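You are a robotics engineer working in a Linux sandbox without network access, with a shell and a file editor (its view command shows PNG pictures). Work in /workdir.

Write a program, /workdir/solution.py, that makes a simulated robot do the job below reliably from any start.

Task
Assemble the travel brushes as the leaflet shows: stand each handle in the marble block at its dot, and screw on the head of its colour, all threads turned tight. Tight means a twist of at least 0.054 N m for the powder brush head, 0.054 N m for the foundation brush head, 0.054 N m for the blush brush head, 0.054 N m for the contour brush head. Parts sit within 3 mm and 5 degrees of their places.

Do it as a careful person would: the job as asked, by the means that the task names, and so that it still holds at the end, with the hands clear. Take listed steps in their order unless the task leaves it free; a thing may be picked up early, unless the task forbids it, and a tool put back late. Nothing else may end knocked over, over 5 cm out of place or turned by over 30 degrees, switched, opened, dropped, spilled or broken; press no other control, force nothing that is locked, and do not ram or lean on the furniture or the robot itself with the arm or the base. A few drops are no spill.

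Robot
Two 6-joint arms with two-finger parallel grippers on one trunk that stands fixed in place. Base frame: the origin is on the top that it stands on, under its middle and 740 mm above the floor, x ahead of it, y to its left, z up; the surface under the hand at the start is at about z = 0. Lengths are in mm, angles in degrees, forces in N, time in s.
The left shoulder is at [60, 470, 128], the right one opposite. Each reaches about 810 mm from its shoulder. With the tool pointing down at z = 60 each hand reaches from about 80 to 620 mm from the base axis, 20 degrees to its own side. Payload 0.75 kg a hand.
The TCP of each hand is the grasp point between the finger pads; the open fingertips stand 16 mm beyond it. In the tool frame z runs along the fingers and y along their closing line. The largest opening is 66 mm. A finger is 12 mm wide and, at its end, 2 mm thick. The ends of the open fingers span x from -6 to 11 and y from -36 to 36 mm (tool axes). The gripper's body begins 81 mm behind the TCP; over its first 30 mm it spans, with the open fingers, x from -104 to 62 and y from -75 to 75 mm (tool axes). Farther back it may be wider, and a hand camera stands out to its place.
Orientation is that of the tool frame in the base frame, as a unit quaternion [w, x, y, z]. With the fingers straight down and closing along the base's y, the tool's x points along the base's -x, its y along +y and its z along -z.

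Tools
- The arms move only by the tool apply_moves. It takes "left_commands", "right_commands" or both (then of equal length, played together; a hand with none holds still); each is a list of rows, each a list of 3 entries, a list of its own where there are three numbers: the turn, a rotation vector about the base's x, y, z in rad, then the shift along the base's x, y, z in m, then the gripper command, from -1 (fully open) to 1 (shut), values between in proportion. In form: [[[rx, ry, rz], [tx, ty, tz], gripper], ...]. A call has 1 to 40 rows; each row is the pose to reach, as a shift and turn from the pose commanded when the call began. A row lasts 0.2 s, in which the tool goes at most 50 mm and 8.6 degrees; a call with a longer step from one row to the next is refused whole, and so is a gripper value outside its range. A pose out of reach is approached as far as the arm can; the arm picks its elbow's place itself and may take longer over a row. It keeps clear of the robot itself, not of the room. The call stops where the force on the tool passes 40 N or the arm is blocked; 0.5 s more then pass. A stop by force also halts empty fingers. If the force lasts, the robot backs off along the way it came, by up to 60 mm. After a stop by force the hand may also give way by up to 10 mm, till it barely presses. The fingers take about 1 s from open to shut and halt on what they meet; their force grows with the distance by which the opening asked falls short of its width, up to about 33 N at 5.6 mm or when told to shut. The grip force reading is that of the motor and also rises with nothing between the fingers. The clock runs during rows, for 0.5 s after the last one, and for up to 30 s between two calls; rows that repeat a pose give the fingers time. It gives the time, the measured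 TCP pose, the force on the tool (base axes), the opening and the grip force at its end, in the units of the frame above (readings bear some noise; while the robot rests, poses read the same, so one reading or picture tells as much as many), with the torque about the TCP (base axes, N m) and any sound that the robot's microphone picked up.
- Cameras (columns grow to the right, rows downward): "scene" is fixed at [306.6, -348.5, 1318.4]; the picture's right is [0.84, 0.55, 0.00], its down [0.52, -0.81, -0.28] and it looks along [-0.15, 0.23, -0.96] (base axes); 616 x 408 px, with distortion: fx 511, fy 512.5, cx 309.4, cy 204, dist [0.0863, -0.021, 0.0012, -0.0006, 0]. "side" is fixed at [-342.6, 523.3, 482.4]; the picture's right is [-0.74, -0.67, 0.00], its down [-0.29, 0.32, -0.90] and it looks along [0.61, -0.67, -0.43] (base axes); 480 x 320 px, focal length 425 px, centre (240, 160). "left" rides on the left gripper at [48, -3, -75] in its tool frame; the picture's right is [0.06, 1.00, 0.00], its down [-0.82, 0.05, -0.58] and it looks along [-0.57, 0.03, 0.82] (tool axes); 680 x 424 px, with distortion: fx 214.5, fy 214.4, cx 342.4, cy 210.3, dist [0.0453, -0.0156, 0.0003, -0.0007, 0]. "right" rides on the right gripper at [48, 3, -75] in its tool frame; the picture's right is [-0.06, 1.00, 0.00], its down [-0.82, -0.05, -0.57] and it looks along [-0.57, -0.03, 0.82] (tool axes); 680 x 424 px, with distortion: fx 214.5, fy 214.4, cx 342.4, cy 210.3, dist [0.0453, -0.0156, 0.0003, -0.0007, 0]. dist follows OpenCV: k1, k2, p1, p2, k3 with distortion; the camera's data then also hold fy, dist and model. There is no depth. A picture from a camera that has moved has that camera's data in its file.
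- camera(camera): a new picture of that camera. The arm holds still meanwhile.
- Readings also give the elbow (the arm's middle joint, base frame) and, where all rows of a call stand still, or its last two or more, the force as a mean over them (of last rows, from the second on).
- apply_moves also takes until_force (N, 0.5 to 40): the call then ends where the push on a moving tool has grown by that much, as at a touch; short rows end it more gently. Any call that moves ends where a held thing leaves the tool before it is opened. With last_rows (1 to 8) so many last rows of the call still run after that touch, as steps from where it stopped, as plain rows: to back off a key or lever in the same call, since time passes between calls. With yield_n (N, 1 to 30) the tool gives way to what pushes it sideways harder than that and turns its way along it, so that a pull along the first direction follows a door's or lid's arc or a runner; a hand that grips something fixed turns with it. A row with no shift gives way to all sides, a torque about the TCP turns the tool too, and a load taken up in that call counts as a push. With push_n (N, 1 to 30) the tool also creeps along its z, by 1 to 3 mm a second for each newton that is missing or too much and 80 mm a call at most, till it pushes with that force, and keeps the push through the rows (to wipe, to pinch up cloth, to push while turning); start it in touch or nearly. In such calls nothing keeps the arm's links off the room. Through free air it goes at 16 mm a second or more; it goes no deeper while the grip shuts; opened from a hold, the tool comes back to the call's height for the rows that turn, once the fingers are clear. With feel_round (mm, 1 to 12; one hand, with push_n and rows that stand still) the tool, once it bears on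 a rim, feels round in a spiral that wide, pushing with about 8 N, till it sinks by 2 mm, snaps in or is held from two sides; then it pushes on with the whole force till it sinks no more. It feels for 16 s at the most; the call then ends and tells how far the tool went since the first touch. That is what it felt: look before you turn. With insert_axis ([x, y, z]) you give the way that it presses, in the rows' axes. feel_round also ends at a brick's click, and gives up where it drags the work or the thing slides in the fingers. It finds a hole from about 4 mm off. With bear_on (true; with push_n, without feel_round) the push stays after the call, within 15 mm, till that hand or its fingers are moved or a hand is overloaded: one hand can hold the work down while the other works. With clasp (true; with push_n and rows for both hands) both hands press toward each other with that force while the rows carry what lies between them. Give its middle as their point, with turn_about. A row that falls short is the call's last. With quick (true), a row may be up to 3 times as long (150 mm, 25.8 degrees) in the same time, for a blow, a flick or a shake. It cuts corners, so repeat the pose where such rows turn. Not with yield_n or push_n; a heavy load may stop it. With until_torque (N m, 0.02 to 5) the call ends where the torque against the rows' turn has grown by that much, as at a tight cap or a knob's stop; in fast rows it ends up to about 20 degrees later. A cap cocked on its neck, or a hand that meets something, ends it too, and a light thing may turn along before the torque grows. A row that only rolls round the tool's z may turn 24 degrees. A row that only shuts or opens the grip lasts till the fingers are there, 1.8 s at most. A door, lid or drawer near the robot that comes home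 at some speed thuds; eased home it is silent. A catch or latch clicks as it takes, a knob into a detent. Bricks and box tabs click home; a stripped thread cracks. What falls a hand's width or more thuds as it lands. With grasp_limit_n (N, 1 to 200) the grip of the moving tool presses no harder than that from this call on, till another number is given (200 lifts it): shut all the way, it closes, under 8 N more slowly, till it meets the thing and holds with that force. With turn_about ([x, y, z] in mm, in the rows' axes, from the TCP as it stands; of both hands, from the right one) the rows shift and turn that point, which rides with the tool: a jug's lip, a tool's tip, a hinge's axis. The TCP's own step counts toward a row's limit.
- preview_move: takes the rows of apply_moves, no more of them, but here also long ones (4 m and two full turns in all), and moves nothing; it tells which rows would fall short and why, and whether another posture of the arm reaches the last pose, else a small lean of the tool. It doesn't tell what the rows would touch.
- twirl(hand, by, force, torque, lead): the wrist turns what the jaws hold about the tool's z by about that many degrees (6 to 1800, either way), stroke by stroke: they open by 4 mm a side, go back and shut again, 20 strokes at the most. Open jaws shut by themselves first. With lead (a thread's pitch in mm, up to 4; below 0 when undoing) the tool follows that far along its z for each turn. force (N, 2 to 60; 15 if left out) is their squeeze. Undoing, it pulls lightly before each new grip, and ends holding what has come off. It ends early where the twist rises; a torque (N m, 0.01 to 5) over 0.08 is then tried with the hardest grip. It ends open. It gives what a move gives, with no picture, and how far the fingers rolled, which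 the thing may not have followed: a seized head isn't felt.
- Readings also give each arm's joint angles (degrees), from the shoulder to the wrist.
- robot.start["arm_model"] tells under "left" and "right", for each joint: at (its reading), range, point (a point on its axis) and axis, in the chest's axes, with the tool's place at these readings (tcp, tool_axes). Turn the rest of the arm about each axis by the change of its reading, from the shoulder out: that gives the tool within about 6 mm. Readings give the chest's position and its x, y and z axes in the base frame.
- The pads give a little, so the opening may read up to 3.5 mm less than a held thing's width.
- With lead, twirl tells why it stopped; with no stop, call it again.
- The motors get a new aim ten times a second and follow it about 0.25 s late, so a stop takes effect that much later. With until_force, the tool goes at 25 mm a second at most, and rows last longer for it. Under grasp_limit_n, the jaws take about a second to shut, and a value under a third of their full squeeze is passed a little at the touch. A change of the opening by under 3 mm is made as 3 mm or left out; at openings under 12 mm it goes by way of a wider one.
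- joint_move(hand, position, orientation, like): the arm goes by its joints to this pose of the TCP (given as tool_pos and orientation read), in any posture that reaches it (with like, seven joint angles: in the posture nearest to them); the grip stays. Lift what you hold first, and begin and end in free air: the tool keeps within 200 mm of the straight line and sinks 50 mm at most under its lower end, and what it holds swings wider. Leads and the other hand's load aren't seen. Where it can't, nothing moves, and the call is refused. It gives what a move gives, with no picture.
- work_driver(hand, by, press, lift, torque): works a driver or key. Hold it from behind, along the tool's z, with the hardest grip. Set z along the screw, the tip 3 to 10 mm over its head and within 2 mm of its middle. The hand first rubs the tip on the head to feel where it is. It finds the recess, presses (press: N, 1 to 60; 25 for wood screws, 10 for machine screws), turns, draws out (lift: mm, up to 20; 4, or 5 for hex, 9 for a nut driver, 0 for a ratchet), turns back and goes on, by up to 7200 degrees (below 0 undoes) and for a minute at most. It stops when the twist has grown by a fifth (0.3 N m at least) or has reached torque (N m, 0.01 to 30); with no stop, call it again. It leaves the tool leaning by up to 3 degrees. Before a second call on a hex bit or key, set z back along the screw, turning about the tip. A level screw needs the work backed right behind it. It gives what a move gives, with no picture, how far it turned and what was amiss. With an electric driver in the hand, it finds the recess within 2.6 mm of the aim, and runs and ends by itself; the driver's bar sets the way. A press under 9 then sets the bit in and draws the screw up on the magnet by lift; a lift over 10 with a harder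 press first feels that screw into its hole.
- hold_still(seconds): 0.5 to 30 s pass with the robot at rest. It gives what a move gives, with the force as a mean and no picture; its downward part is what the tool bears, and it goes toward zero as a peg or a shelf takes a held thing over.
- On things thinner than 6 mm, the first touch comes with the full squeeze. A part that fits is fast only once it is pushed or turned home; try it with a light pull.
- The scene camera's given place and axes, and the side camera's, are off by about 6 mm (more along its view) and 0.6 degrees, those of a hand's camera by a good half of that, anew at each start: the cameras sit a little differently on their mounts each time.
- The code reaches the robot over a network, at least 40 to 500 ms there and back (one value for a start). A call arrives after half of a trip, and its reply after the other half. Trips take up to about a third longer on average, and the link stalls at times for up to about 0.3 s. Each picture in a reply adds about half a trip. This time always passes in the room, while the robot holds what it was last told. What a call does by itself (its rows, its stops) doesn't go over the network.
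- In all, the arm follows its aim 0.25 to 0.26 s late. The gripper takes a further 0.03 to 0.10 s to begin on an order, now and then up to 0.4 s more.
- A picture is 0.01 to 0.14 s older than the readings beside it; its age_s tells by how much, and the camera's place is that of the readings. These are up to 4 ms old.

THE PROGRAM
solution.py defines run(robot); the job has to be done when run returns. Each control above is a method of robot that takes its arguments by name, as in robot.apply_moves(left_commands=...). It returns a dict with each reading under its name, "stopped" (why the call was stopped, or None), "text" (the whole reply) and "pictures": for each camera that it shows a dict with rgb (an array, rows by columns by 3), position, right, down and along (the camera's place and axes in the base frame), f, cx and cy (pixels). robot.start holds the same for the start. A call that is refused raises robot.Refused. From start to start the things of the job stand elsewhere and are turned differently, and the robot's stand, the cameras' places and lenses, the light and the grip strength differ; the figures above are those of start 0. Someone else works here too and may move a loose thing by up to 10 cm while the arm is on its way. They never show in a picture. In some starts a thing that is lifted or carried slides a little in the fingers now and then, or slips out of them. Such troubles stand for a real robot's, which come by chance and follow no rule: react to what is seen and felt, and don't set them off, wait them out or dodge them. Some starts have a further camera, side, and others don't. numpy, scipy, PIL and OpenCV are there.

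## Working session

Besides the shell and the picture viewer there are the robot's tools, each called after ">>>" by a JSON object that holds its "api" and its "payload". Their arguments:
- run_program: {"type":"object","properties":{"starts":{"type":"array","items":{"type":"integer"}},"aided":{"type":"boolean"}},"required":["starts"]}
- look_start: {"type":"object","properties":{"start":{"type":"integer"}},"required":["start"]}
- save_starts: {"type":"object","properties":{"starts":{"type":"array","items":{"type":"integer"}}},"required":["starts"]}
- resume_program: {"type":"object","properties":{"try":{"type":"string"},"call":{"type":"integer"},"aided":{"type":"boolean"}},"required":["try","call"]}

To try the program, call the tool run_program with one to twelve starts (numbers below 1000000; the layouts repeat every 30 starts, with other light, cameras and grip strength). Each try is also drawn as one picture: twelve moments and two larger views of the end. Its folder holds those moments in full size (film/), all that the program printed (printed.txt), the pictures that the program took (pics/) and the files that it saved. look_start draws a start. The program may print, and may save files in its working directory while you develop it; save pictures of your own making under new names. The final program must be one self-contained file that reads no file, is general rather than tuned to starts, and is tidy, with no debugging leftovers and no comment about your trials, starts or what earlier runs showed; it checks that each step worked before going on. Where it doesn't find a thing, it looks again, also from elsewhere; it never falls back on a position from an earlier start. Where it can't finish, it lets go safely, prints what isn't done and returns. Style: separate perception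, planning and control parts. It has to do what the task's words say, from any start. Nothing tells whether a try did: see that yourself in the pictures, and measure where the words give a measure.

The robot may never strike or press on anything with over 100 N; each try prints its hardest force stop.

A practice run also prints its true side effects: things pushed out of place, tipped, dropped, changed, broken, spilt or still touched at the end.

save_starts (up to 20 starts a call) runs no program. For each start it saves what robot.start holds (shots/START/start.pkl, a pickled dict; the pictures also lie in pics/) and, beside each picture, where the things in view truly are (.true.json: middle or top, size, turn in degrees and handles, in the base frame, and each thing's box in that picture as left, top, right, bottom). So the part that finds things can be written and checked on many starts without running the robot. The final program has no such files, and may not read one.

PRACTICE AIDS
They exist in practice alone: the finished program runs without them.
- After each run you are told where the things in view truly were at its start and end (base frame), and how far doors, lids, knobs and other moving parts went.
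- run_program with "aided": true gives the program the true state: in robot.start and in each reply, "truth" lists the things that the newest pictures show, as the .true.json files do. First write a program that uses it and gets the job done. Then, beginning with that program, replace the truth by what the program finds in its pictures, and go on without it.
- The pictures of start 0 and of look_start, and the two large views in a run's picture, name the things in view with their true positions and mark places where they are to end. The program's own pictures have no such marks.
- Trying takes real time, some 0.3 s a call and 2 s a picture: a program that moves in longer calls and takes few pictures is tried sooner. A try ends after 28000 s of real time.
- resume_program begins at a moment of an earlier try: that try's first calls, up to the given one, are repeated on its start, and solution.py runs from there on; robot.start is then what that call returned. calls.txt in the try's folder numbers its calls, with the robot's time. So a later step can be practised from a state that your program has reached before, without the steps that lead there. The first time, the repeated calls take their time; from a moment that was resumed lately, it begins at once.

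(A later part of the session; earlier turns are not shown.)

```bash
cd /workdir; cat src/e_block.py src/f_parts.py src/g_table.py src/h_calibration.py src/h_tracking.py
```

```text
# ======================================================================================
# Perception: the marble block
# ======================================================================================


def block_edges(filled=()):
    edges = Edges()
    for colour, socket in SOCKETS.items():
        for n in (X, Y, -X, -Y) if colour not in filled else ():
            side = np.cross(Z, n)
            edges.line(socket + (n - side) * SOCKET_HALF, socket + (n + side) * SOCKET_HALF, 5, n, GREY, 0.15)
        rim = ring(1.0, 14)
        edges.add(socket + DOT_OFFSET + rim * DOT_RADIUS, np.cross(Z, rim), rim, ABSORBS[colour])
    length, width = BLOCK_HALF
    for s in (1, -1):
        edges.line(np.array([-length, s * width, 0]), np.array([length, s * width, 0]), 24, -s * Y, Z, 0.03)
        edges.line(np.array([s * length, -width, 0]), np.array([s * length, width, 0]), 8, -s * X, Z, 0.08)
    return edges


def fit_block(view, guess, covariance, reaches, filled=(), hidden=None):
    edges = block_edges(filled)
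    fit = fit_edges(view, lambda eye: edges, guess, covariance, reaches, hidden)
    return fit if fit.matched >= 45 and fit.share > 0.55 else None


def darkening(plan, width):
    """For each colour channel, how much darker spots up to this many cells wide are than their ground."""
    level = np.log(plan + 0.01) / 2.2
    kernel = cv2.getStructuringElement(cv2.MORPH_ELLIPSE, (width, width))
    return cv2.morphologyEx(cv2.GaussianBlur(level, (0, 0), 0.7), cv2.MORPH_CLOSE, kernel) - level


def colour_evidence(dark):
    """Maps from 0 to 1 of how much a darkening looks like each colour."""
    r, g, b = np.moveaxis(dark, -1, 0)
    raw = {"pink": np.minimum(g - r, 2 * (g - b)) / 0.3, "teal": (r - np.maximum(g, b)) / 0.3,
           "black": dark.min(-1) / 0.8, "purple": np.minimum(g - b, 2 * (g - r)) / 0.3}
    return {colour: np.tanh(np.maximum(value, 0)) for colour, value in raw.items()}


def search_block(view, filled=(), cell=2.0):
    """Find the block anywhere on the table by its pattern of dots and sockets."""
    xs, ys = np.arange(20, 480, cell), np.arange(-340, 380, cell)
    plan, valid = view.plan_view(xs, ys, BLOCK_TOP)
    dark = cv2.GaussianBlur(darkening(plan, 13), (0, 0), 1.5)
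    dots = colour_evidence(dark)
    holes = np.tanh(cv2.GaussianBlur(dark.min(-1), (0, 0), 1.5) / 0.5)
    places = np.array([SOCKETS[c] + DOT_OFFSET for c in COLOURS] + [SOCKETS[c] for c in COLOURS])
    pad = 64
    maps = [np.pad(m * valid, pad) for m in [dots[c] for c in COLOURS] + [holes] * 4]
    blurred = [cv2.GaussianBlur(cv2.dilate(m, np.ones((3, 3))), (0, 0), 1) for m in maps]
    candidates = []
    for yaw in rad(np.arange(0, 360, 3)):
        for scale in (0.92, 0.96, 1.0, 1.04, 1.08):
            cells = np.round(places @ rot(Z * yaw).T * scale / cell).astype(int)[:, :2] + pad
            score = sum(m[j:j + len(ys), i:i + len(xs)] for m, (i, j) in zip(blurred, cells))
            row, column = np.unravel_index(score.argmax(), score.shape)
            candidates.append((score[row, column], yaw, cells + (column, row), (xs[column], ys[row])))
    candidates.sort(key=lambda candidate: -candidate[0])
    tried = []
    for _, yaw, cells, middle in candidates:
        if len(tried) == 4:
            break
        if any(abs(wrap(yaw - other)) < rad(10) for other in tried):
            continue
        tried.append(yaw)
        guess = flat_pose(*middle, BLOCK_TOP, yaw)
        spots = [(place, peak_near(m, i, j)) for place, m, (i, j) in zip(places, maps, cells)]
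        spots = [(place, np.r_[(xs[0], ys[0]) + (spot - pad) * cell, BLOCK_TOP]) for place, spot in spots
                 if spot is not None]
        if len(spots) < 3:
            continue
        model, seen = (np.array(column) for column in zip(*spots))
        result = least_squares(
            lambda x: np.r_[(view.project(apply(guess @ twist(x), model)) - view.project(seen)).ravel(),
                            x * [0.05, 0.05, 0.1, 25, 25, 1]], np.zeros(6), loss="soft_l1")
        fit = fit_block(view, guess @ twist(result.x), spread(20.0, 8.0), (8, 5, 3, 2, 2), filled)
        if fit and fit.matched >= 70:
            return fit
    return None


def peak_near(evidence, column, row, radius=3):
    window = evidence[row - radius:row + radius + 1, column - radius:column + radius + 1]
    if window.size == 0 or window.max() < 0.3:
        return None
    weights = np.maximum(window - 0.7 * window.max(), 0)
    steps = np.arange(-radius, radius + 1)
    return np.array([column + weights.sum(0) @ steps / weights.sum(), row + weights.sum(1) @ steps / weights.sum()])


def marble_colour(view, block):
    """The tint of the block's top, which is taken for white."""
    spots = np.array([[x + dx, y, 0] for x in (-62, 0, 62) for dx in range(-15, 16, 3) for y in range(-26, 27, 3)])
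    pixels = view.project(apply(block, spots))
    light = sample(view.light, pixels)[view.shows(pixels)] + 1e-3
    light = light[light.max(1) < 0.9]
    return np.median(light / light[:, 1:2], axis=0) if len(light) else np.ones(3)
# ======================================================================================
# Perception: handles and heads
# ======================================================================================

ANY_CHANGE = np.zeros(3)
PAINT_EDGE = {"pink": np.array([-0.55, 1, 0]), "teal": np.array([1, -0.55, 0]), "black": GREY,
              "purple": np.array([0, 1, -0.55])}


class Outline:
    """The outline of a convex body from an eye, as evenly spaced points."""

    def __init__(self, body, eye, spacing):
        self.eye = eye
        self.frame = turn_onto(unit(body.mean(0) - eye), Z)
        self.distance = np.linalg.norm(body.mean(0) - eye)
        corners = body[cv2.convexHull(self.flatten(body), returnPoints=False).ravel()]
        self.polygon = self.flatten(corners)
        sides = np.roll(corners, -1, 0) - corners
        lengths = np.linalg.norm(np.roll(self.polygon, -1, 0) - self.polygon, axis=1)
        starts = np.cumsum(lengths) - lengths
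        marks = np.arange(spacing / 2, lengths.sum(), spacing)
        side = np.searchsorted(starts, marks) - 1
        self.points = corners[side] + sides[side] * ((marks - starts[side]) / lengths[side])[:, None]
        self.along = unit(sides[side])
        self.outward = unit(np.cross(self.along, self.points - eye))

    def flatten(self, points):
        local = (points - self.eye) @ self.frame.T
        return (self.distance * local[:, :2] / np.maximum(local[:, 2:], 1.0)).astype(np.float32)

    def depth_inside(self, points):
        """How many mm within the outline these points appear."""
        flat, sides = self.flatten(points), unit(np.roll(self.polygon, -1, 0) - self.polygon)
        offsets = flat[:, None] - self.polygon
        return (sides[:, 0] * offsets[..., 1] - sides[:, 1] * offsets[..., 0]).min(1)

    def add_to(self, edges, chosen, channel, sign=1):
        edges.add(self.points[chosen], self.along[chosen], sign * self.outward[chosen], channel)


def stack_edges(edges, lower, upper, joint, lower_channel, upper_channel, rest=()):
    """The outline of one body on another, and the border between them at the height `joint`."""
    def clear(outline, others):
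        return np.all([other.depth_inside(outline.points) < -0.3 for other in others] or [True], axis=0)

    lower.add_to(edges, clear(lower, [upper, *rest]), lower_channel)
    upper.add_to(edges, clear(upper, [lower, *rest]), upper_channel)
    front, back, sign = (upper, lower, -1) if upper.eye[2] > joint else (lower, upper, 1)
    border = (back.depth_inside(front.points) > 0.3) & (np.abs(front.points[:, 2] - joint) < 0.5)
    front.add_to(edges, border & clear(front, rest), ANY_CHANGE, sign)


def handle_edges(colour, eye):
    body, collar, stud = Outline(BODY, eye, 2.0), Outline(COLLAR, eye, 1.5), Outline(STUD, eye, 1.5)
    edges = Edges()
    stack_edges(edges, body, collar, HANDLE_BODY, PAINT_EDGE[colour], ANY_CHANGE, [stud])
    stud.add_to(edges, stud.points[:, 2] > COLLAR_TOP + 0.5, ANY_CHANGE)
    mirroring = np.abs(unit(edges.points - eye)[:, 2]) > 0.8
    edges.channel[mirroring] = ANY_CHANGE
    return edges


def head_edges(colour, eye):
    band, ferrule = Outline(BAND, eye, 1.5), Outline(FERRULE, eye, 1.5)
    edges = Edges()
    stack_edges(edges, band, ferrule, BAND_TOP, PAINT_EDGE[colour], ANY_CHANGE, [Outline(BRISTLES[colour], eye, 9.0)])
    return edges


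def part_edges(part):
    return lambda eye: (handle_edges if isinstance(part, Handle) else head_edges)(part.colour, eye)


def resemblance(view, part, feet, axes, hidden=None):
    """For each of many poses, from 0 to 1, how much the colours there are those of the part."""
    toward = view.camera[:3, 3] - (feet + axes * part.paint[1] / 2)
    toward = unit(toward - axes * (toward * axes).sum(1)[:, None])
    across = np.cross(axes, toward)
    r = part.radius

    def mean(kind, spots, unseen):
        s, u, w = np.array(spots, float).T[:, None, :, None]
        pixels = view.project(feet[:, None] + s * axes[:, None] + u * toward[:, None] + w * across[:, None])
        return np.where(view.shows(pixels, hidden), sample(view.likeness[kind], pixels), unseen).mean(1)

    def surface(span, count, inset):
        return [(s, r * 0.95, w) for s in np.linspace(span[0] + inset, span[1] - inset, count)
                for w in (-r / 2.5, 0, r / 2.5)]

    count = 8 if isinstance(part, Handle) else 2
    flanks = [(s, r / 2, w) for s in np.linspace(3, part.paint[1] - 3, count) for w in (-r - 7, r + 7)]
    beyond = [(-9, r, w) for w in (-4, 0, 4)]
    paint = mean(part.colour, surface(part.paint, count, 3.5), 0.3)
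    metal = np.minimum(1.5 * mean("copper", surface(part.metal, 2, 3.0), 0.2), 1)
    alone = (1 - mean(part.colour, flanks, 0.2)) * (1 - mean(part.colour, beyond, 0.2))
    if isinstance(part, Handle):
        return paint * alone * (0.3 + 0.7 * metal) * (1 - mean(part.colour, surface((72, 84), 2, 2.0), 0.2))
    bristles = mean("dark", [(s, 4, w) for s in (34, 39) for w in (-3, 3)], 0.4)
    return paint * alone * (0.15 + 0.85 * metal) * (0.3 + 0.7 * bristles)


def part_pose(foot, axis):
    """Upright, or lying with x upward."""
    return pose(np.eye(3) if axis[2] > 0.7 else np.c_[Z, np.cross(axis, Z), axis], foot)


def resting_doubt(part, T, shift):
    """How far a part that rests on something may be from this pose."""
    if T[2, 2] > 0.7:
        return spread([shift, shift, 3.0], [0.5, 0.5, 25.0 if part.square else 0.01])
    return spread([4.0, shift, shift], [6.0, 1.5 if part.square else 5.0, 0.5 if part.square else 0.01])


class Sighting:
    """A part's pose fitted to a picture, and how well the picture agrees with it."""

    def __init__(self, view, part, guess, covariance, reaches, hidden=None, prior=None):
        fit = fit_edges(view, part_edges(part), guess, covariance, reaches, hidden, prior)
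        self.pose, self.covariance = fit.pose, fit.covariance
        self.colours = resemblance(view, part, fit.pose[None, :3, 3], fit.pose[None, :3, 2], hidden)[0]
        self.edges = fit.matched / max(fit.in_sight, 25)
        self.merit = self.colours * self.edges


def search_part(view, part, standing, allowed=lambda places: True, hidden=None):
    """Find a part anywhere in the picture, standing or lying."""
    likely = (view.likeness[part.colour] > 0.5) & (view.hidden == 0)
    inner = cv2.distanceTransform(likely.astype(np.uint8), cv2.DIST_L2, 3)
    ridge = (inner > 0) & (inner < 30) & (inner >= 0.85 * cv2.dilate(inner, np.ones((5, 5))))
    pixels = np.argwhere(ridge)[:, ::-1]
    if len(pixels) == 0:
        return None
    middle = part.paint[1] / 2
    feet, axes = [], []
    for height in part.standing_heights if standing else part.lying_heights:
        spots = view.on_level(pixels, height + (middle if standing else part.radius * 0.8))
        rays = spots - view.camera[:3, 3]
        spots = spots[(np.linalg.norm(rays, axis=1) < 420) & (unit(rays)[:, 2] < -0.45) & allowed(spots)]
        spots = spots[np.unique(np.round(spots / (1.5 if standing else 3.0)), axis=0, return_index=True)[1]]
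        spots = spots[::len(spots) // 1200 + 1]
        toward = unit((view.camera[:3, 3] - spots) * [1, 1, 0])
        for axis in [Z] if standing else ring(1.0, 72):
            offset = toward * part.radius if standing else Z * part.radius * 0.8
            feet.append(spots - offset - axis * middle)
            axes.append(np.tile(axis, (len(spots), 1)))
    feet, axes = np.vstack(feet), np.vstack(axes)
    if len(feet) == 0:
        return None
    scores = resemblance(view, part, feet, axes, hidden)
    sightings = []
    for _ in range(4):
        best = scores.argmax()
        if scores[best] < 0.25:
            break
        guess = part_pose(feet[best], axes[best])
        for turn in rad([0, 30, -30]) if standing and part.square else [0.0]:
            sightings.append(Sighting(view, part, guess @ pose(rot(Z * turn)), resting_doubt(part, guess, 4.0),
                                      (5, 3, 2, 2), hidden))
        scores[np.linalg.norm(feet - feet[best], axis=1) < 12] = 0
    return max(sightings, key=lambda sighting: sighting.merit, default=None)
# ======================================================================================
# Perception: the leaflet, and free room on the table
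# ======================================================================================


def find_leaflet(views):
    """The leaflet's pose, from the step between the wood and its white lower border."""
    foot = np.linspace(-0.95, 0.95, 14)[:, None] * LEAFLET_HALF * Y
    sides = np.array([s * LEAFLET_HALF * Y + share * LEAFLET_RISE for s in (-1, 1) for share in (0.1, 0.25, 0.4)])
    inward = np.vstack([np.tile(unit(LEAFLET_RISE), (len(foot), 1)), -np.sign(sides) * Y])
    border = np.vstack([foot, sides])
    paleness = [np.log(view.light[..., 2] + 0.02) - 0.6 * np.log(view.light[..., 0] + 0.02) for view in views]

    def score(feet, yaw, width):
        total, count = 0.0, 4.0
        for view, pale in zip(views, paleness):
            inside, outside = (view.project(feet + (border + s * width * inward) @ rot(Z * yaw).T) for s in (1, -1))
            seen = view.shows(inside) & view.shows(outside)
            total = total + (np.clip(sample(pale, inside) - sample(pale, outside), -0.5, 0.5) * seen).sum(1)
            count = count + seen.sum(1)
        return total / count

    best = np.array([430.0, -30.0, 0.0])
    for spans, count, width in (((150, 260, rad(30)), 21, 16.0), ((20, 40, rad(4)), 11, 8.0)):
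        xs, ys, yaws = (middle + np.linspace(-span, span, count) for middle, span in zip(best, spans))
        feet = np.stack([*np.meshgrid(xs, ys), np.zeros((count, count))], -1).reshape(-1, 1, 3)
        scores = np.array([score(feet, yaw, width) for yaw in yaws])
        turn, place = np.unravel_index(scores.argmax(), scores.shape)
        best = np.r_[feet[place, 0, :2], yaws[turn]]
    note("leaflet", best, scores.max())  #DEV
    return flat_pose(*best[:2], 0.0, best[2]) if scores.max() > 0.12 else None
# ======================================================================================
# Perception: where the hands truly are
# ======================================================================================


def adjoint(T):
    """Takes a twist in the frame T to the frame that T is given in."""
    R, p = T[:3, :3], T[:3, 3]
    return np.block([[R, np.cross(p, R.T).T], [np.zeros((3, 3)), R]])


def whitener(covariance):
    return np.linalg.inv(np.linalg.cholesky(covariance))


class ArmModel:
    """Corrects an arm's readings by joint offsets, sag under its weight, and the camera's seat."""

    DOUBT = np.r_[rad([1.5, 1.2, 1.5, 3.5, 3.5, 5.0]), rad([0.06, 0.08, 0.4])]

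    def __init__(self, kinematics):
        self.kinematics = kinematics
        self.values = np.zeros(15)
        self.seat = None
        self.seat_whitener = None

    def set_seat(self, finger_fit, camera):
        self.seat = inverse(finger_fit.pose) @ camera
        self.seat_whitener = whitener(finger_fit.covariance + spread(0.3, 0.1))

    def correction(self, q, values=None, load=None):
        values = self.values if values is None else values
        load = self.kinematics.leverage(q) if load is None else load
        return values[:6] + load * [0, values[6], values[7], 0, values[8], 0]

    def tool(self, q, values=None, load=None):
        return self.kinematics.forward(q + self.correction(q, values, load))

    def mount(self, values=None):
        return twist((self.values if values is None else values)[9:]) @ self.seat

    def solve(self, goal, seed):
        """The joint readings at which the tool is truly at the goal, or None."""
        true = self.kinematics.solve(goal, seed + self.correction(seed))
        return None if true is None else true - self.correction(true - self.values[:6])

    def prior_misfit(self, values):
        return np.r_[values[:9] / self.DOUBT, self.seat_whitener @ values[9:]]


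class Calibration:
    """Fits both arm models to sightings of the block, which lies flat on the table."""

    def __init__(self, models):
        self.models = models
        self.sightings = []
        self.places = []

    def new_place(self, block):
        self.places.append(np.r_[block[:2, 3], heading(block[:3, 0])])

    def add(self, hand, view, fit):
        in_camera = inverse(view.camera) @ fit.pose
        to_block = adjoint(inverse(in_camera))
        covariance = fit.covariance + spread(0.15, 0.12) + to_block @ spread(0.4, 0.15) @ to_block.T
        load = self.models[hand].kinematics.leverage(view.joints)
        self.sightings.append((hand, view.joints, load, in_camera, whitener(covariance), len(self.places) - 1))

    def block(self):
        x, y, yaw = self.places[-1]
        return flat_pose(x, y, BLOCK_TOP, yaw)

    def refit(self):
        hands = list(self.models)

        def split(x):
            return dict(zip(hands, x[:30].reshape(2, 15))), x[30:].reshape(-1, 3)

        def misfit(x):
            values, places = split(x)
            parts = [self.models[hand].prior_misfit(values[hand]) for hand in hands]
            for hand, q, load, in_camera, weight, place in self.sightings:
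                model = self.models[hand]
                seen = model.tool(q, values[hand], load) @ model.mount(values[hand]) @ in_camera
                block = flat_pose(*places[place, :2], BLOCK_TOP, places[place, 2])
                parts.append(weight @ untwist(inverse(seen) @ block))
            return np.concatenate(parts)

        start = np.concatenate([self.models[hand].values for hand in hands] + self.places)
        result = least_squares(misfit, start, x_scale="jac", loss="soft_l1", f_scale=2.0, max_nfev=25, ftol=1e-4)
        values, places = split(result.x)
        for hand in hands:
            self.models[hand].values = values[hand]
        self.places = list(places)
        note("calibration", [np.r_[np.degrees(values[h][:9]), values[h][9:12]] for h in hands], places,  #DEV
             np.sqrt((result.fun[30:].reshape(-1, 6) ** 2).mean(1)))  #DEV
# ======================================================================================
# Perception: following things from picture to picture
# ======================================================================================

SIZE_DOUBT = 0.02           # how far, as a share, the distance told by a part's apparent size may be off


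def part_hulls(part):
    return [apply(part.pose, body) for body in part.bodies]


def hidden_by(view, parts, behind=None):
    """The pixels covered by those of these parts that are nearer than `behind`."""
    def distance(part):
        return np.linalg.norm(part.middle - view.camera[:3, 3])

    parts = [part for part in parts if part.pose is not None and part is not behind]
    nearer = [part for part in parts if behind is None or distance(part) < distance(behind)]
    return view.outline_mask([hull for part in nearer for hull in part_hulls(part)], 4)


def follow_part(view, part, doubt, hidden=None):
    """Look for a part near its pose. Gives the sighting, with pose and covariance weighed against the doubt."""
    prior = part.pose
    ray = part.middle - view.camera[:3, 3]
    scale = view.focal[0] / np.linalg.norm(ray)
    local_ray = np.r_[prior[:3, :3].T @ ray, 0, 0, 0]
    widened = doubt + SIZE_DOUBT ** 2 * np.outer(local_ray, local_ray) + spread(0.1, 0.1)
    plane = prior[:3, :3].T @ turn_onto(Z, unit(ray))[:, :2]
    flat = plane.T @ widened[:3, :3] @ plane
    steps = np.stack(np.meshgrid(*[np.linspace(-3, 3, 21)] * 2), -1).reshape(-1, 2)
    offsets = steps @ (widened[:3, :3] @ plane @ np.linalg.inv(np.linalg.cholesky(flat)).T).T
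    feet = apply(prior, offsets)
    scores = resemblance(view, part, feet, np.tile(prior[:3, 2], (len(feet), 1)), hidden)
    scores *= np.exp(-0.04 * (steps ** 2).sum(1))
    weights = np.maximum(scores - 0.8 * scores.max(), 1e-12)
    reach = min(3.0, 2 * np.sqrt(np.trace(flat)))
    reaches = tuple(max(2.0, scale * reach * share) for share in (1.0, 0.5, 0.25, 0.0))
    guesses = [prior, pose(prior[:3, :3], weights @ feet / weights.sum())]
    sighting = max((Sighting(view, part, guess, widened, reaches, hidden, prior) for guess in guesses),
                   key=lambda candidate: candidate.edges * (0.3 + candidate.colours))
    gain = doubt @ np.linalg.inv(widened)
    change = untwist(inverse(prior) @ sighting.pose)
    sighting.pose = prior @ twist(gain @ change)
    sighting.covariance = doubt - gain @ (widened - sighting.covariance) @ gain.T
    note("follow", part, f"{sighting.colours:.2f}/{sighting.edges:.2f}", "raw", change * [1, 1, 1, 57.3, 57.3, 57.3], "at", sighting.pose[:3, 3], "sd", np.sqrt(np.diag(sighting.covariance))[:3])  #DEV
    return sighting


def follow_block(view, block, slack, parts):
    """Look for the block near its pose, or else anywhere."""
    filled = [part.colour for part in parts if part.in_place]
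    hidden = hidden_by(view, parts)
    level = flat_pose(*block[:3, 3], heading(block[:3, 0]))
    reach = view.focal[0] * slack / np.linalg.norm(block[:3, 3] - view.camera[:3, 3])
    reaches = [r for r in (24, 16, 10, 6) if r < 2.5 * reach] + [4, 3, 2, 2]
    fit = fit_block(view, level, spread(slack, [1.0, 1.0, 2.0]), reaches, filled, hidden)
    note("block", fit and (fit.matched, round(fit.share, 2), untwist(inverse(block) @ fit.pose) * [1, 1, 1, 57.3, 57.3, 57.3], fit.pose[:3, 3]))  #DEV
    return fit or search_block(view, filled)
```

```bash
cd /workdir; cat src/i_kinematics.py src/j_planning.py src/k_grips.py src/m_arm.py
```

```text
# ======================================================================================
# Planning: the arm's kinematics
# ======================================================================================

MOVING_JOINTS = [0, 1, 3, 4, 5, 6]
TURN_WEIGHT = np.array([1, 1, 1, 200, 200, 200.0])


class Kinematics:
    """One arm as its motors read it."""

    def __init__(self, model, chest):
        self.home = rad(np.array(model["at"])[MOVING_JOINTS])
        self.limits = rad(np.array(model["range"])[MOVING_JOINTS])
        self.points = np.array(model["point"])[MOVING_JOINTS] + chest
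        self.axes = unit(np.array(model["axis"])[MOVING_JOINTS])
        self.tool = pose(nearest_rotation(np.array(model["tool_axes"]).T), np.array(model["tcp"]) + chest)
        self.shoulder = self.points[1]

    def chain(self, q):
        """The tool's pose, and each joint's axis and a point on it."""
        R, t = np.eye(3), np.zeros(3)
        axes, points = np.empty((6, 3)), np.empty((6, 3))
        for j in range(6):
            axes[j], points[j] = R @ self.axes[j], R @ self.points[j] + t
            R = R @ rot(self.axes[j] * (q[j] - self.home[j]))
            t = points[j] - R @ self.points[j]
        return pose(R, t) @ self.tool, axes, points

    def forward(self, q):
        return self.chain(q)[0]

    def jacobian(self, q, point=(0, 0, 0)):
        """The tool's pose, and how a point of the tool shifts and turns with each joint."""
        T, axes, points = self.chain(q)
        return T, np.vstack([np.cross(axes, apply(T, point) - points).T, axes.T])

    def solve(self, goal, seed):
        """The joints nearest to the seed that put the tool at the goal, or None."""
        q = np.array(seed, float)
        for _ in range(60):
            T, J = self.jacobian(q)
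            error = pose_error(goal, T) * TURN_WEIGHT
            if np.abs(error).max() < 0.005:
                return q
            J = J * TURN_WEIGHT[:, None]
            step = np.linalg.solve(J.T @ J + 4 * np.eye(6), J.T @ error)
            q += step * min(1.0, 0.3 / np.abs(step).max())
        return None

    def leverage(self, q):
        """Rough gravity load on each joint, in N m."""
        T, axes, points = self.chain(q)
        centres = np.vstack([(points[1:5] + points[2:6]) / 2, apply(T, [-10, 0, -100])])
        weights = np.array([7.8, 4.9, 3.9, 1.5, 6.9])
        load = np.zeros(6)
        for j in range(1, 6):
            moment = weights[j - 1:] @ (centres[j - 1:] - points[j])
            load[j] = (moment[0] * axes[j, 1] - moment[1] * axes[j, 0]) / 1000
        return load


def pose_error(goal, T):
    """Shift and turn, in base axes, that take pose T to the goal."""
    return np.r_[goal[:3, 3] - T[:3, 3], rotvec(goal[:3, :3] @ T[:3, :3].T)]
# ======================================================================================
# Planning: what stands where, and clear ways between
# ======================================================================================

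SIDE = {"left": 1, "right": -1}
ELBOW_ROOM = {"left": 595.0, "right": 670.0}        # how far to its side an upper arm may lean back
POST = (np.array([0.0, 0.0, 0.0]), np.array([-110.0, 0.0, 450.0]), 45.0)
TRAVEL_HEIGHT = 125.0


def dotted(*corners, spacing=14.0):
    """Points along a chain of straight lines."""
    corners = np.array(corners, float)
    return np.vstack([np.linspace(a, b, int(np.linalg.norm(b - a) / spacing) + 2)
                      for a, b in zip(corners, corners[1:])])


FINGER_POINTS = np.vstack([
    dotted([8.6, 1, 16.5], [15, 17, -18], [20, 31, -46], [22, 42, -46], [22, 42, -81]),
    dotted([-1.5, 1, 16], [-19, 17, -32], [-30, 31, -60], [-30, 42, -60], [-30, 42, -81])])
PALM_POINTS = np.vstack(
    [dotted([-104, s * 35, z], [-40, s * 75, z], [30, s * 75, z], [69, s * 25, z], [69, 0, z])
     for s in (-1, 1) for z in (-81, -120)]
    + [dotted([-104, y, -81], [60, y, -81]) for y in (-30, 0, 30)]
    + [dotted([66, -22, -62], [66, 22, -62]), ring(40, 8, -160), ring(40, 8, -200)])


def capsule_distance(points, a, b, radius):
    share = np.clip((points - a) @ (b - a) / ((b - a) @ (b - a)), 0, 1)
    return np.linalg.norm(points - a - share[:, None] * (b - a), axis=1) - radius


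def box_distance(excess):
    return np.linalg.norm(np.maximum(excess, 0), axis=1) + np.minimum(excess.max(1), 0)


class Table:
    """The things on the table, as last seen."""

    def __init__(self):
        self.block = None
        self.leaflet = None
        self.handles = {colour: Handle(colour) for colour in LEAFLET_ORDER}
        self.heads = {colour: Head(colour) for colour in LEAFLET_ORDER}
        self.parts = [*self.handles.values(), *self.heads.values()]

    def place_of(self, part):
        """The pose in which a part is to end."""
        height = -SOCKET_DEPTH + (0.0 if isinstance(part, Handle) else COLLAR_TOP)
        return self.block @ pose(None, SOCKETS[part.colour] + Z * height)

    def set_block(self, block):
        self.block = block
        for part in self.parts:
            if part.in_place:
                part.pose = self.place_of(part)

    def may_hold(self, places):
        """Which of these places are on the table and neither in the block nor behind the leaflet."""
        possible = (np.abs(places[:, :2] - (260, 0)) < (300, 520)).all(1)
        possible &= (np.abs(apply(inverse(self.block), places)[:, :2]) > np.add(BLOCK_HALF, 4)).any(1)
        if self.leaflet is not None:
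            local = apply(inverse(self.leaflet), places)
            possible &= (local[:, 0] < 5) | (np.abs(local[:, 1]) > LEAFLET_HALF + local[:, 0])
        return possible

    def distance(self, points, ignore=()):
        """How near these points come to anything."""
        distances = [points[:, 2], capsule_distance(points, *POST)]
        if self.block is not None:
            local = apply(inverse(self.block), points)
            distances.append(box_distance(np.c_[np.abs(local[:, :2]) - BLOCK_HALF, local[:, 2]]))
        if self.leaflet is not None:
            local = apply(inverse(self.leaflet), points)
            distances.append(box_distance(np.c_[local @ unit(np.cross(LEAFLET_RISE, Y)),
                                                np.abs(local[:, 1]) - LEAFLET_HALF, local[:, 2] - LEAFLET_RISE[2]]))
        for part in self.parts:
            if part.pose is not None and part not in ignore:
                ends = apply(part.pose, [Z * 8, Z * (part.length - 8)])
                distances.append(capsule_distance(points, *ends, part.radius + 2))
        return min(distance.min() for distance in distances)


def hand_points(opening):
    return np.vstack([PALM_POINTS] + [finger_points(FINGER_POINTS, opening, side) for side in (-1, 1)])


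def swing(start, goal):
    """Joint readings evenly from one posture to another."""
    count = int(np.max(np.abs(goal - start) / rad([4, 4, 5, 7, 7, 7]))) + 1
    return [start + (goal - start) * k / count for k in range(1, count + 1)]


class Planner:
    """Finds postures and routes for one arm that keep clear of the table's things and of the other hand."""

    def __init__(self, arm, other, table):
        self.arm, self.other, self.table = arm, other, table

    def posture(self, goal, seed=None, roll_slack=0.0):
        """Joint readings for a true pose of the tool, or None. The wrist may fall short by `roll_slack`."""
        limits = self.arm.kinematics.limits + rad([[2, -2], [2, -2], [10, -2], [2, -2], [3, -3], [2, -2]])
        if seed is None:
            side = SIDE[self.arm.hand]
            bearing = -side * heading(goal[:3, 3] - self.arm.kinematics.shoulder)
            seed = np.r_[bearing, rad([5, 95, 0, 80]), wrap(bearing + side * heading(-goal[:3, 0]))]
        q = self.arm.model.solve(goal, seed)
        if q is None:
            return None
        q[5] = wrap(q[5])
        within = np.clip(q, *limits.T)
        return within if np.all(np.abs(within - q) <= [0, 0, 0, 0, 0, roll_slack]) else None

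    def shape(self, opening=None):
        """Points of the hand and of what it holds, in the tool frame."""
        arm = self.arm
        points = hand_points(arm.opening if opening is None else opening)
        if arm.held is not None:
            rims = [ring(arm.held.radius, 6, z) for z in np.linspace(0, arm.held.length, 5)]
            points = np.vstack([points, apply(arm.hold, np.vstack(rims))])
        return points

    def clearance(self, q, shape, ignore=(), other_hand=True):
        """The least gap between the arm in this posture and anything else; also its tool and lowest point."""
        arm, other = self.arm, self.other
        tool = arm.model.tool(q)
        points = apply(tool, shape)
        back = 15 * np.cos(q[1]) - 310 * np.sin(q[1])
        side = SIDE[arm.hand]
        elbow = side * (arm.kinematics.shoulder[1] + back * np.sin(q[0])) + 45 * abs(np.cos(q[0]))
        gap = min(self.table.distance(points, [*ignore, arm.held, other.held]), ELBOW_ROOM[arm.hand] - elbow)
        if other_hand and np.linalg.norm(tool[:3, 3] - self.other_tool[:3, 3]) < 450:
            gap = min(gap, cdist(points, apply(self.other_tool, hand_points(other.opening))).min() - 5)
        return gap, tool[:3, 3], points[:, 2].min()

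    @property
    def other_tool(self):
        return self.other.tool

    def detours(self, q):
        """Postures from which this one is well approached."""
        tool = self.arm.model.tool(q)
        outward = unit((tool[:3, 3] - self.arm.kinematics.shoulder) * [1, 1, 0])
        across = np.cross(Z, outward)
        found = [q]
        for up, out, aside, lean in ((45, 0, 0, 0), (110, 0, 0, 0), (70, 45, 0, 0), (140, 90, 0, 0), (45, 0, 0, 15),
                                     (110, 0, 0, 30), (10, -20, 80, 0), (10, -20, -80, 0)):
            goal = pose(rot(-across * rad(lean)) @ tool[:3, :3], tool[:3, 3] + Z * up + outward * out + across * aside)
            via = self.posture(goal, q, rad(10))
            if via is not None and abs(via[5] - q[5]) < 1:
                found.append(via)
        return found

    def route(self, goal, ignore=()):
        """A clear path of joint readings to this posture. It keeps high between its ends."""
        start, shape = self.arm.joints, self.shape()
        ends = [self.clearance(q, shape, ignore) for q in (start, goal)]
        least = min(ends[0][0], ends[1][0], 8.0) - 3.0
        legs = {}

        def leg(a, b):
            key = a.tobytes() + b.tobytes()
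            if key not in legs:
                path, shortfall = swing(a, b), 0.0
                for q in path:
                    gap, place, low = self.clearance(q, shape, ignore)
                    wanted = min(25.0, *(end[0] + 0.2 * np.linalg.norm(place - end[1]) for end in ends))
                    height = min(TRAVEL_HEIGHT, *(end[2] + 0.7 * np.linalg.norm((place - end[1])[:2]) for end in ends))
                    shortfall = max(shortfall, wanted - gap, (height - low) / 4, np.inf if gap < least else 0)
                    if shortfall == np.inf:
                        break
                legs[key] = (path if np.any(a != b) else [], shortfall)
            return legs[key]

        def length(stops):
            return sum(len(swing(a, b)) for a, b in zip(stops, stops[1:]))

        best, best_cost = None, np.inf
        arrivals = self.detours(goal)
        for stops in sorted(([start, a, b, goal] for a in self.detours(start) for b in arrivals), key=length):
            if length(stops) >= best_cost:
                break
            paths, shortfalls = zip(*(leg(a, b) for a, b in zip(stops, stops[1:])))
            cost = length(stops) + 3 * max(shortfalls)
            if cost < best_cost:
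                best, best_cost = sum(paths, []), cost
        if best is None:
            raise Trouble(f"the {self.arm.hand} arm has no clear way")
        note("route", self.arm.hand, len(best), best_cost, [round(e[0], 1) for e in ends], np.degrees(goal), level=2)  #DEV
        return best or [goal]

    def vantage(self, target, yaw, pitch, distance, least_gap=20.0):
        """The posture whose camera sees the target clear of the fingers, or None."""
        R = downward(yaw, pitch)
        q = self.posture(pose(R, target - R @ (np.array([48.0, 0, -75]) + unit([-0.25, 0, 1]) * distance)))
        return q if q is not None and self.clearance(q, self.shape())[0] >= least_gap else None
# ======================================================================================
# Planning: grips
# ======================================================================================

SIDE_GRIP_POINT = np.array([3.0, 0.0, 10.5])
TOP_GRIP_POINT = np.array([0.0, 0.0, 0.0])
MIRROR = np.diag([1.0, -1.0, 1.0, 1.0])


def side_grip(part, lean):
    """The tool's pose for taking a lying part near its foot, with the camera toward its top."""
    R = downward(heading(-part.pose[:3, 2]), lean)
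    return pose(R, apply(part.pose, Z * part.side_grip) - R @ SIDE_GRIP_POINT)


def top_grip(part, yaw):
    """The tool's pose for taking an upright part from above, as near to this yaw as its faces allow."""
    if part.square:
        yaw += wrap(heading(part.pose[:3, 0]) - yaw, np.pi / 2)
    R = turn_onto(Z, part.pose[:3, 2]) @ downward(yaw)
    return pose(R, apply(part.pose, Z * part.top_grip) - R @ TOP_GRIP_POINT)


def backed(tool, back, aside=0.0):
    """A tool pose drawn back along its fingers, and shifted toward its camera's side."""
    return tool @ pose(None, (aside, 0.0, -back))


def offering(hand, hold):
    """The pose in which a hand offers a part upright to the other, and joint readings near it."""
    side = SIDE[hand]
    level = np.c_[Z, -side * X, -side * Y]
    R = turn_onto(level @ hold[:3, 2], Z) @ level
    return pose(R, np.array([240.0, -side * 90.0, 200.0]) - R @ hold[:3, 3]), rad([63, 18, 107, 138, 43, 33])
# ======================================================================================
# Control: one arm
# ======================================================================================


def read_pose(reply, hand):
    w, x, y, z = reply[hand + "_orientation"]
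    return pose(Rotation.from_quat([x, y, z, w]).as_matrix(), reply[hand + "_tool_pos"])


def blend(a, b, share):
    step = pose_error(b, a) * share
    return pose(rot(step[3:]) @ a[:3, :3], a[:3, 3] + step[:3])


class Arm:
    """Moves one arm to true poses, allowing for the sag and friction of its joints."""

    def __init__(self, robot, hand):
        self.robot, self.hand = robot, hand
        self.kinematics = Kinematics(robot.start["arm_model"][hand], np.array(robot.start["chest position"]))
        self.model = ArmModel(self.kinematics)
        self.grip = -1.0
        self.held, self.hold = None, None
        self.read(robot.start)
        self.aim = self.joints.copy()
        self.slack = np.zeros(6)
        self.given_mounts = []
        self.white = np.ones(3)

    # ---- readings

    def read(self, reply):
        q = rad(np.array(reply[self.hand + "_joint angles"])[MOVING_JOINTS])
        T, J = self.kinematics.jacobian(q)
        self.read_pose = read_pose(reply, self.hand)
        weights = np.r_[np.full(3, 1 / 0.1), np.full(3, 1 / rad(0.06))]
        system = np.vstack([J * weights[:, None], np.eye(6) / rad(0.05)])
        error = np.r_[pose_error(self.read_pose, T) * weights, np.zeros(6)]
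        self.joints = q + np.linalg.lstsq(system, error, rcond=None)[0]
        self.opening = reply[self.hand + "_opening"]
        if self.held is not None:
            self.held.pose = self.tool @ self.hold
        self.reply = reply  #DEV
        clock(reply)  #DEV

    @property
    def tool(self):
        return self.model.tool(self.joints)

    def picture(self):
        view = View(self.robot.camera(camera=self.hand)["pictures"][self.hand])
        self.given_mounts.append(inverse(self.read_pose) @ view.camera)
        first = self.given_mounts[0]
        given = first @ twist(np.median([untwist(inverse(first) @ m) for m in self.given_mounts], axis=0))
        T, J = self.kinematics.jacobian(self.joints)
        error = pose_error(view.camera @ inverse(given), T)
        system = np.vstack([J * TURN_WEIGHT[:, None], np.eye(6) * 20])
        view.joints = self.joints + np.linalg.lstsq(system, np.r_[error * TURN_WEIGHT, np.zeros(6)], rcond=None)[0]
        return view

    def look(self):
        """A new picture, with the true pose of its camera and the fingers masked."""
        view = self.picture()
        view.tool = self.model.tool(view.joints)
        view.camera = view.tool @ self.model.mount()
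        view.hidden = view.outline_mask(finger_hulls(view.tool, self.opening))
        view.white = self.white
        keep(self, view)  #DEV
        return view

    # ---- rows

    def friction(self, q):
        """The middle and half width of the band in which each joint ignores its aim."""
        load = self.kinematics.leverage(q)
        middle = rad([0, -0.2 - 0.145 * load[1], -0.115 * load[2], -0.1 * load[3], -0.1 * load[4], 0])
        half = rad([0.13, 0.35 + 0.1 * abs(load[1]), 0.33, 0.1, 0.22, 0.18])
        return middle, half

    def play(self, aims, **options):
        """Send these joint aims as rows, split where a step is longer than a row can be."""
        poses, last, last_pose = [], self.aim, self.kinematics.forward(self.aim)
        for aim in aims:
            goal = self.kinematics.forward(aim)
            step = pose_error(goal, last_pose)
            count = int(max(np.linalg.norm(step[:3]) / 45, np.linalg.norm(step[3:]) / rad(8))) + 1
            poses += [last + (aim - last) * k / count for k in range(1, count + 1)]
            last, last_pose = aim, goal
        for first in range(0, len(poses), 40):
            start = self.kinematics.forward(self.aim)
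            steps = [pose_error(self.kinematics.forward(aim), start) for aim in poses[first:first + 40]]
            rows = [[step[3:].tolist(), (step[:3] / 1000).tolist(), self.grip] for step in steps]
            reply = self.robot.apply_moves(**{self.hand + "_commands": rows}, **options)
            before = self.aim - self.joints
            turned = self.joints
            self.aim = poses[first:first + 40][-1]
            self.read(reply)
            half = self.friction(self.joints)[1]
            self.slack = np.clip(self.slack + self.aim - self.joints - before, -half, half)
            moved = self.joints - turned
            self.slack += (np.sign(moved) * half - self.slack) * ramp(np.abs(moved), rad(0.06), rad(0.16))
            if reply["stopped"]:
                note("STOPPED", self.hand, reply["stopped"], reply["text"])  #DEV
                self.aim = self.joints.copy()
                raise Stopped(f"the {self.hand} arm {reply['stopped']}")

    def aims_for(self, path, push=0.85):
        """Aims that lead each joint by its friction, so that it follows the path of joint readings."""
        aims, last, lead = [], self.joints, np.zeros(6)
        for q in path:
            middle, half = self.friction(q)
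            if np.any(q != last):
                lead = np.tanh((q - last) / rad(0.04))
            aims.append(q + middle + push * half * lead)
            last = q
        return aims

    def take_aim(self):
        """Give the motors the present posture as their aim, so that the aim is known exactly."""
        aim = self.joints + self.friction(self.joints)[0]
        goal = self.kinematics.forward(aim)
        x, y, z, w = Rotation.from_matrix(goal[:3, :3]).as_quat().tolist()
        like = np.insert(np.degrees(aim), 2, 0.0).tolist()
        self.read(self.robot.joint_move(hand=self.hand, position=goal[:3, 3].tolist(), orientation=[w, x, y, z],
                                        like=like))
        self.aim, self.slack = aim, np.zeros(6)

    # ---- moves

    def line(self, start, seed, goal, step):
        """Joint readings along a straight line."""
        change = pose_error(goal, start)
        count = int(max(np.linalg.norm(change[:3]) / step, np.linalg.norm(change[3:]) / rad(7))) + 1
        path = []
        for k in range(1, count + 1):
            seed = self.model.solve(blend(start, goal, k / count), seed)
            if seed is None:
                raise Trouble(f"the {self.hand} arm does not reach")
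            path.append(seed)
        return path

    def follow(self, path, rest=1, **options):
        before = self.joints  #DEV
        self.play(self.aims_for(path + path[-1:] * rest), **options)
        record(self, "follow", before, path)  #DEV
        if len(path) > 1:
            self.slack = np.tanh((path[-1] - path[-2]) / rad(0.04)) * self.friction(self.joints)[1]

    def move(self, goal, step=30.0, rest=1, **options):
        self.follow(self.line(self.tool, self.joints, goal, step), rest, **options)

    def miss(self, goal, point):
        """The shift of this point of the tool, and the turn, that are left to the goal."""
        return np.r_[apply(goal, point) - apply(self.tool, point), pose_error(goal, self.tool)[3:]]

    def nudge(self, goal, point=(0, 0, 0), tolerance=(0.4, 0.4, 1.5)):
        """A short step, made as a change of the present aims. The shoulder, with its wide band, is not reversed."""
        weights = 1 / np.r_[tolerance, rad([0.6, 0.6, 0.8])]
        J = self.kinematics.jacobian(self.joints + self.model.correction(self.joints), point)[1]
        half = self.friction(self.joints)[1]
        system = np.vstack([J * weights[:, None], 0.1 * np.eye(6) / rad([1, 1, 1, 1, 1, 1])])
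        wanted = np.r_[self.miss(goal, point) * weights, np.zeros(6)]
        change = np.linalg.lstsq(system, wanted, rcond=None)[0]
        if change[1] * self.slack[1] < 0 and abs(change[1]) < rad(0.5):
            change = np.insert(np.linalg.lstsq(np.delete(system, 1, 1), wanted, rcond=None)[0], 1, 0.0)
        take_up = (np.sign(change) * half - self.slack) * ramp(np.abs(change), rad(0.02), rad(0.08))
        before = self.joints  #DEV
        self.play([self.aim + change + 0.7 * take_up])
        record(self, "settle", before, [before + change])  #DEV
        note("nudge", self.hand, self.miss(goal, point) * [1, 1, 1, 57.3, 57.3, 57.3], level=2)  #DEV

    def settle(self, goal, point=(0, 0, 0), tolerance=(0.4, 0.4, 1.5), tries=4):
        """Work off what friction leaves of the way to the goal, with most care for one point of the tool."""
        for _ in range(tries):
            if np.all(np.abs(self.miss(goal, point)) < np.r_[tolerance, rad([0.8, 0.8, 1.2])]):
                break
            self.nudge(goal, point, tolerance)

    def set_opening(self, opening, rows=3, **options):
        self.grip = float(np.clip(1 - 2 * opening / FULL_OPENING, -1, 1))
        middle, _ = self.friction(self.joints)
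        self.play([self.joints + middle] * rows, **options)
```

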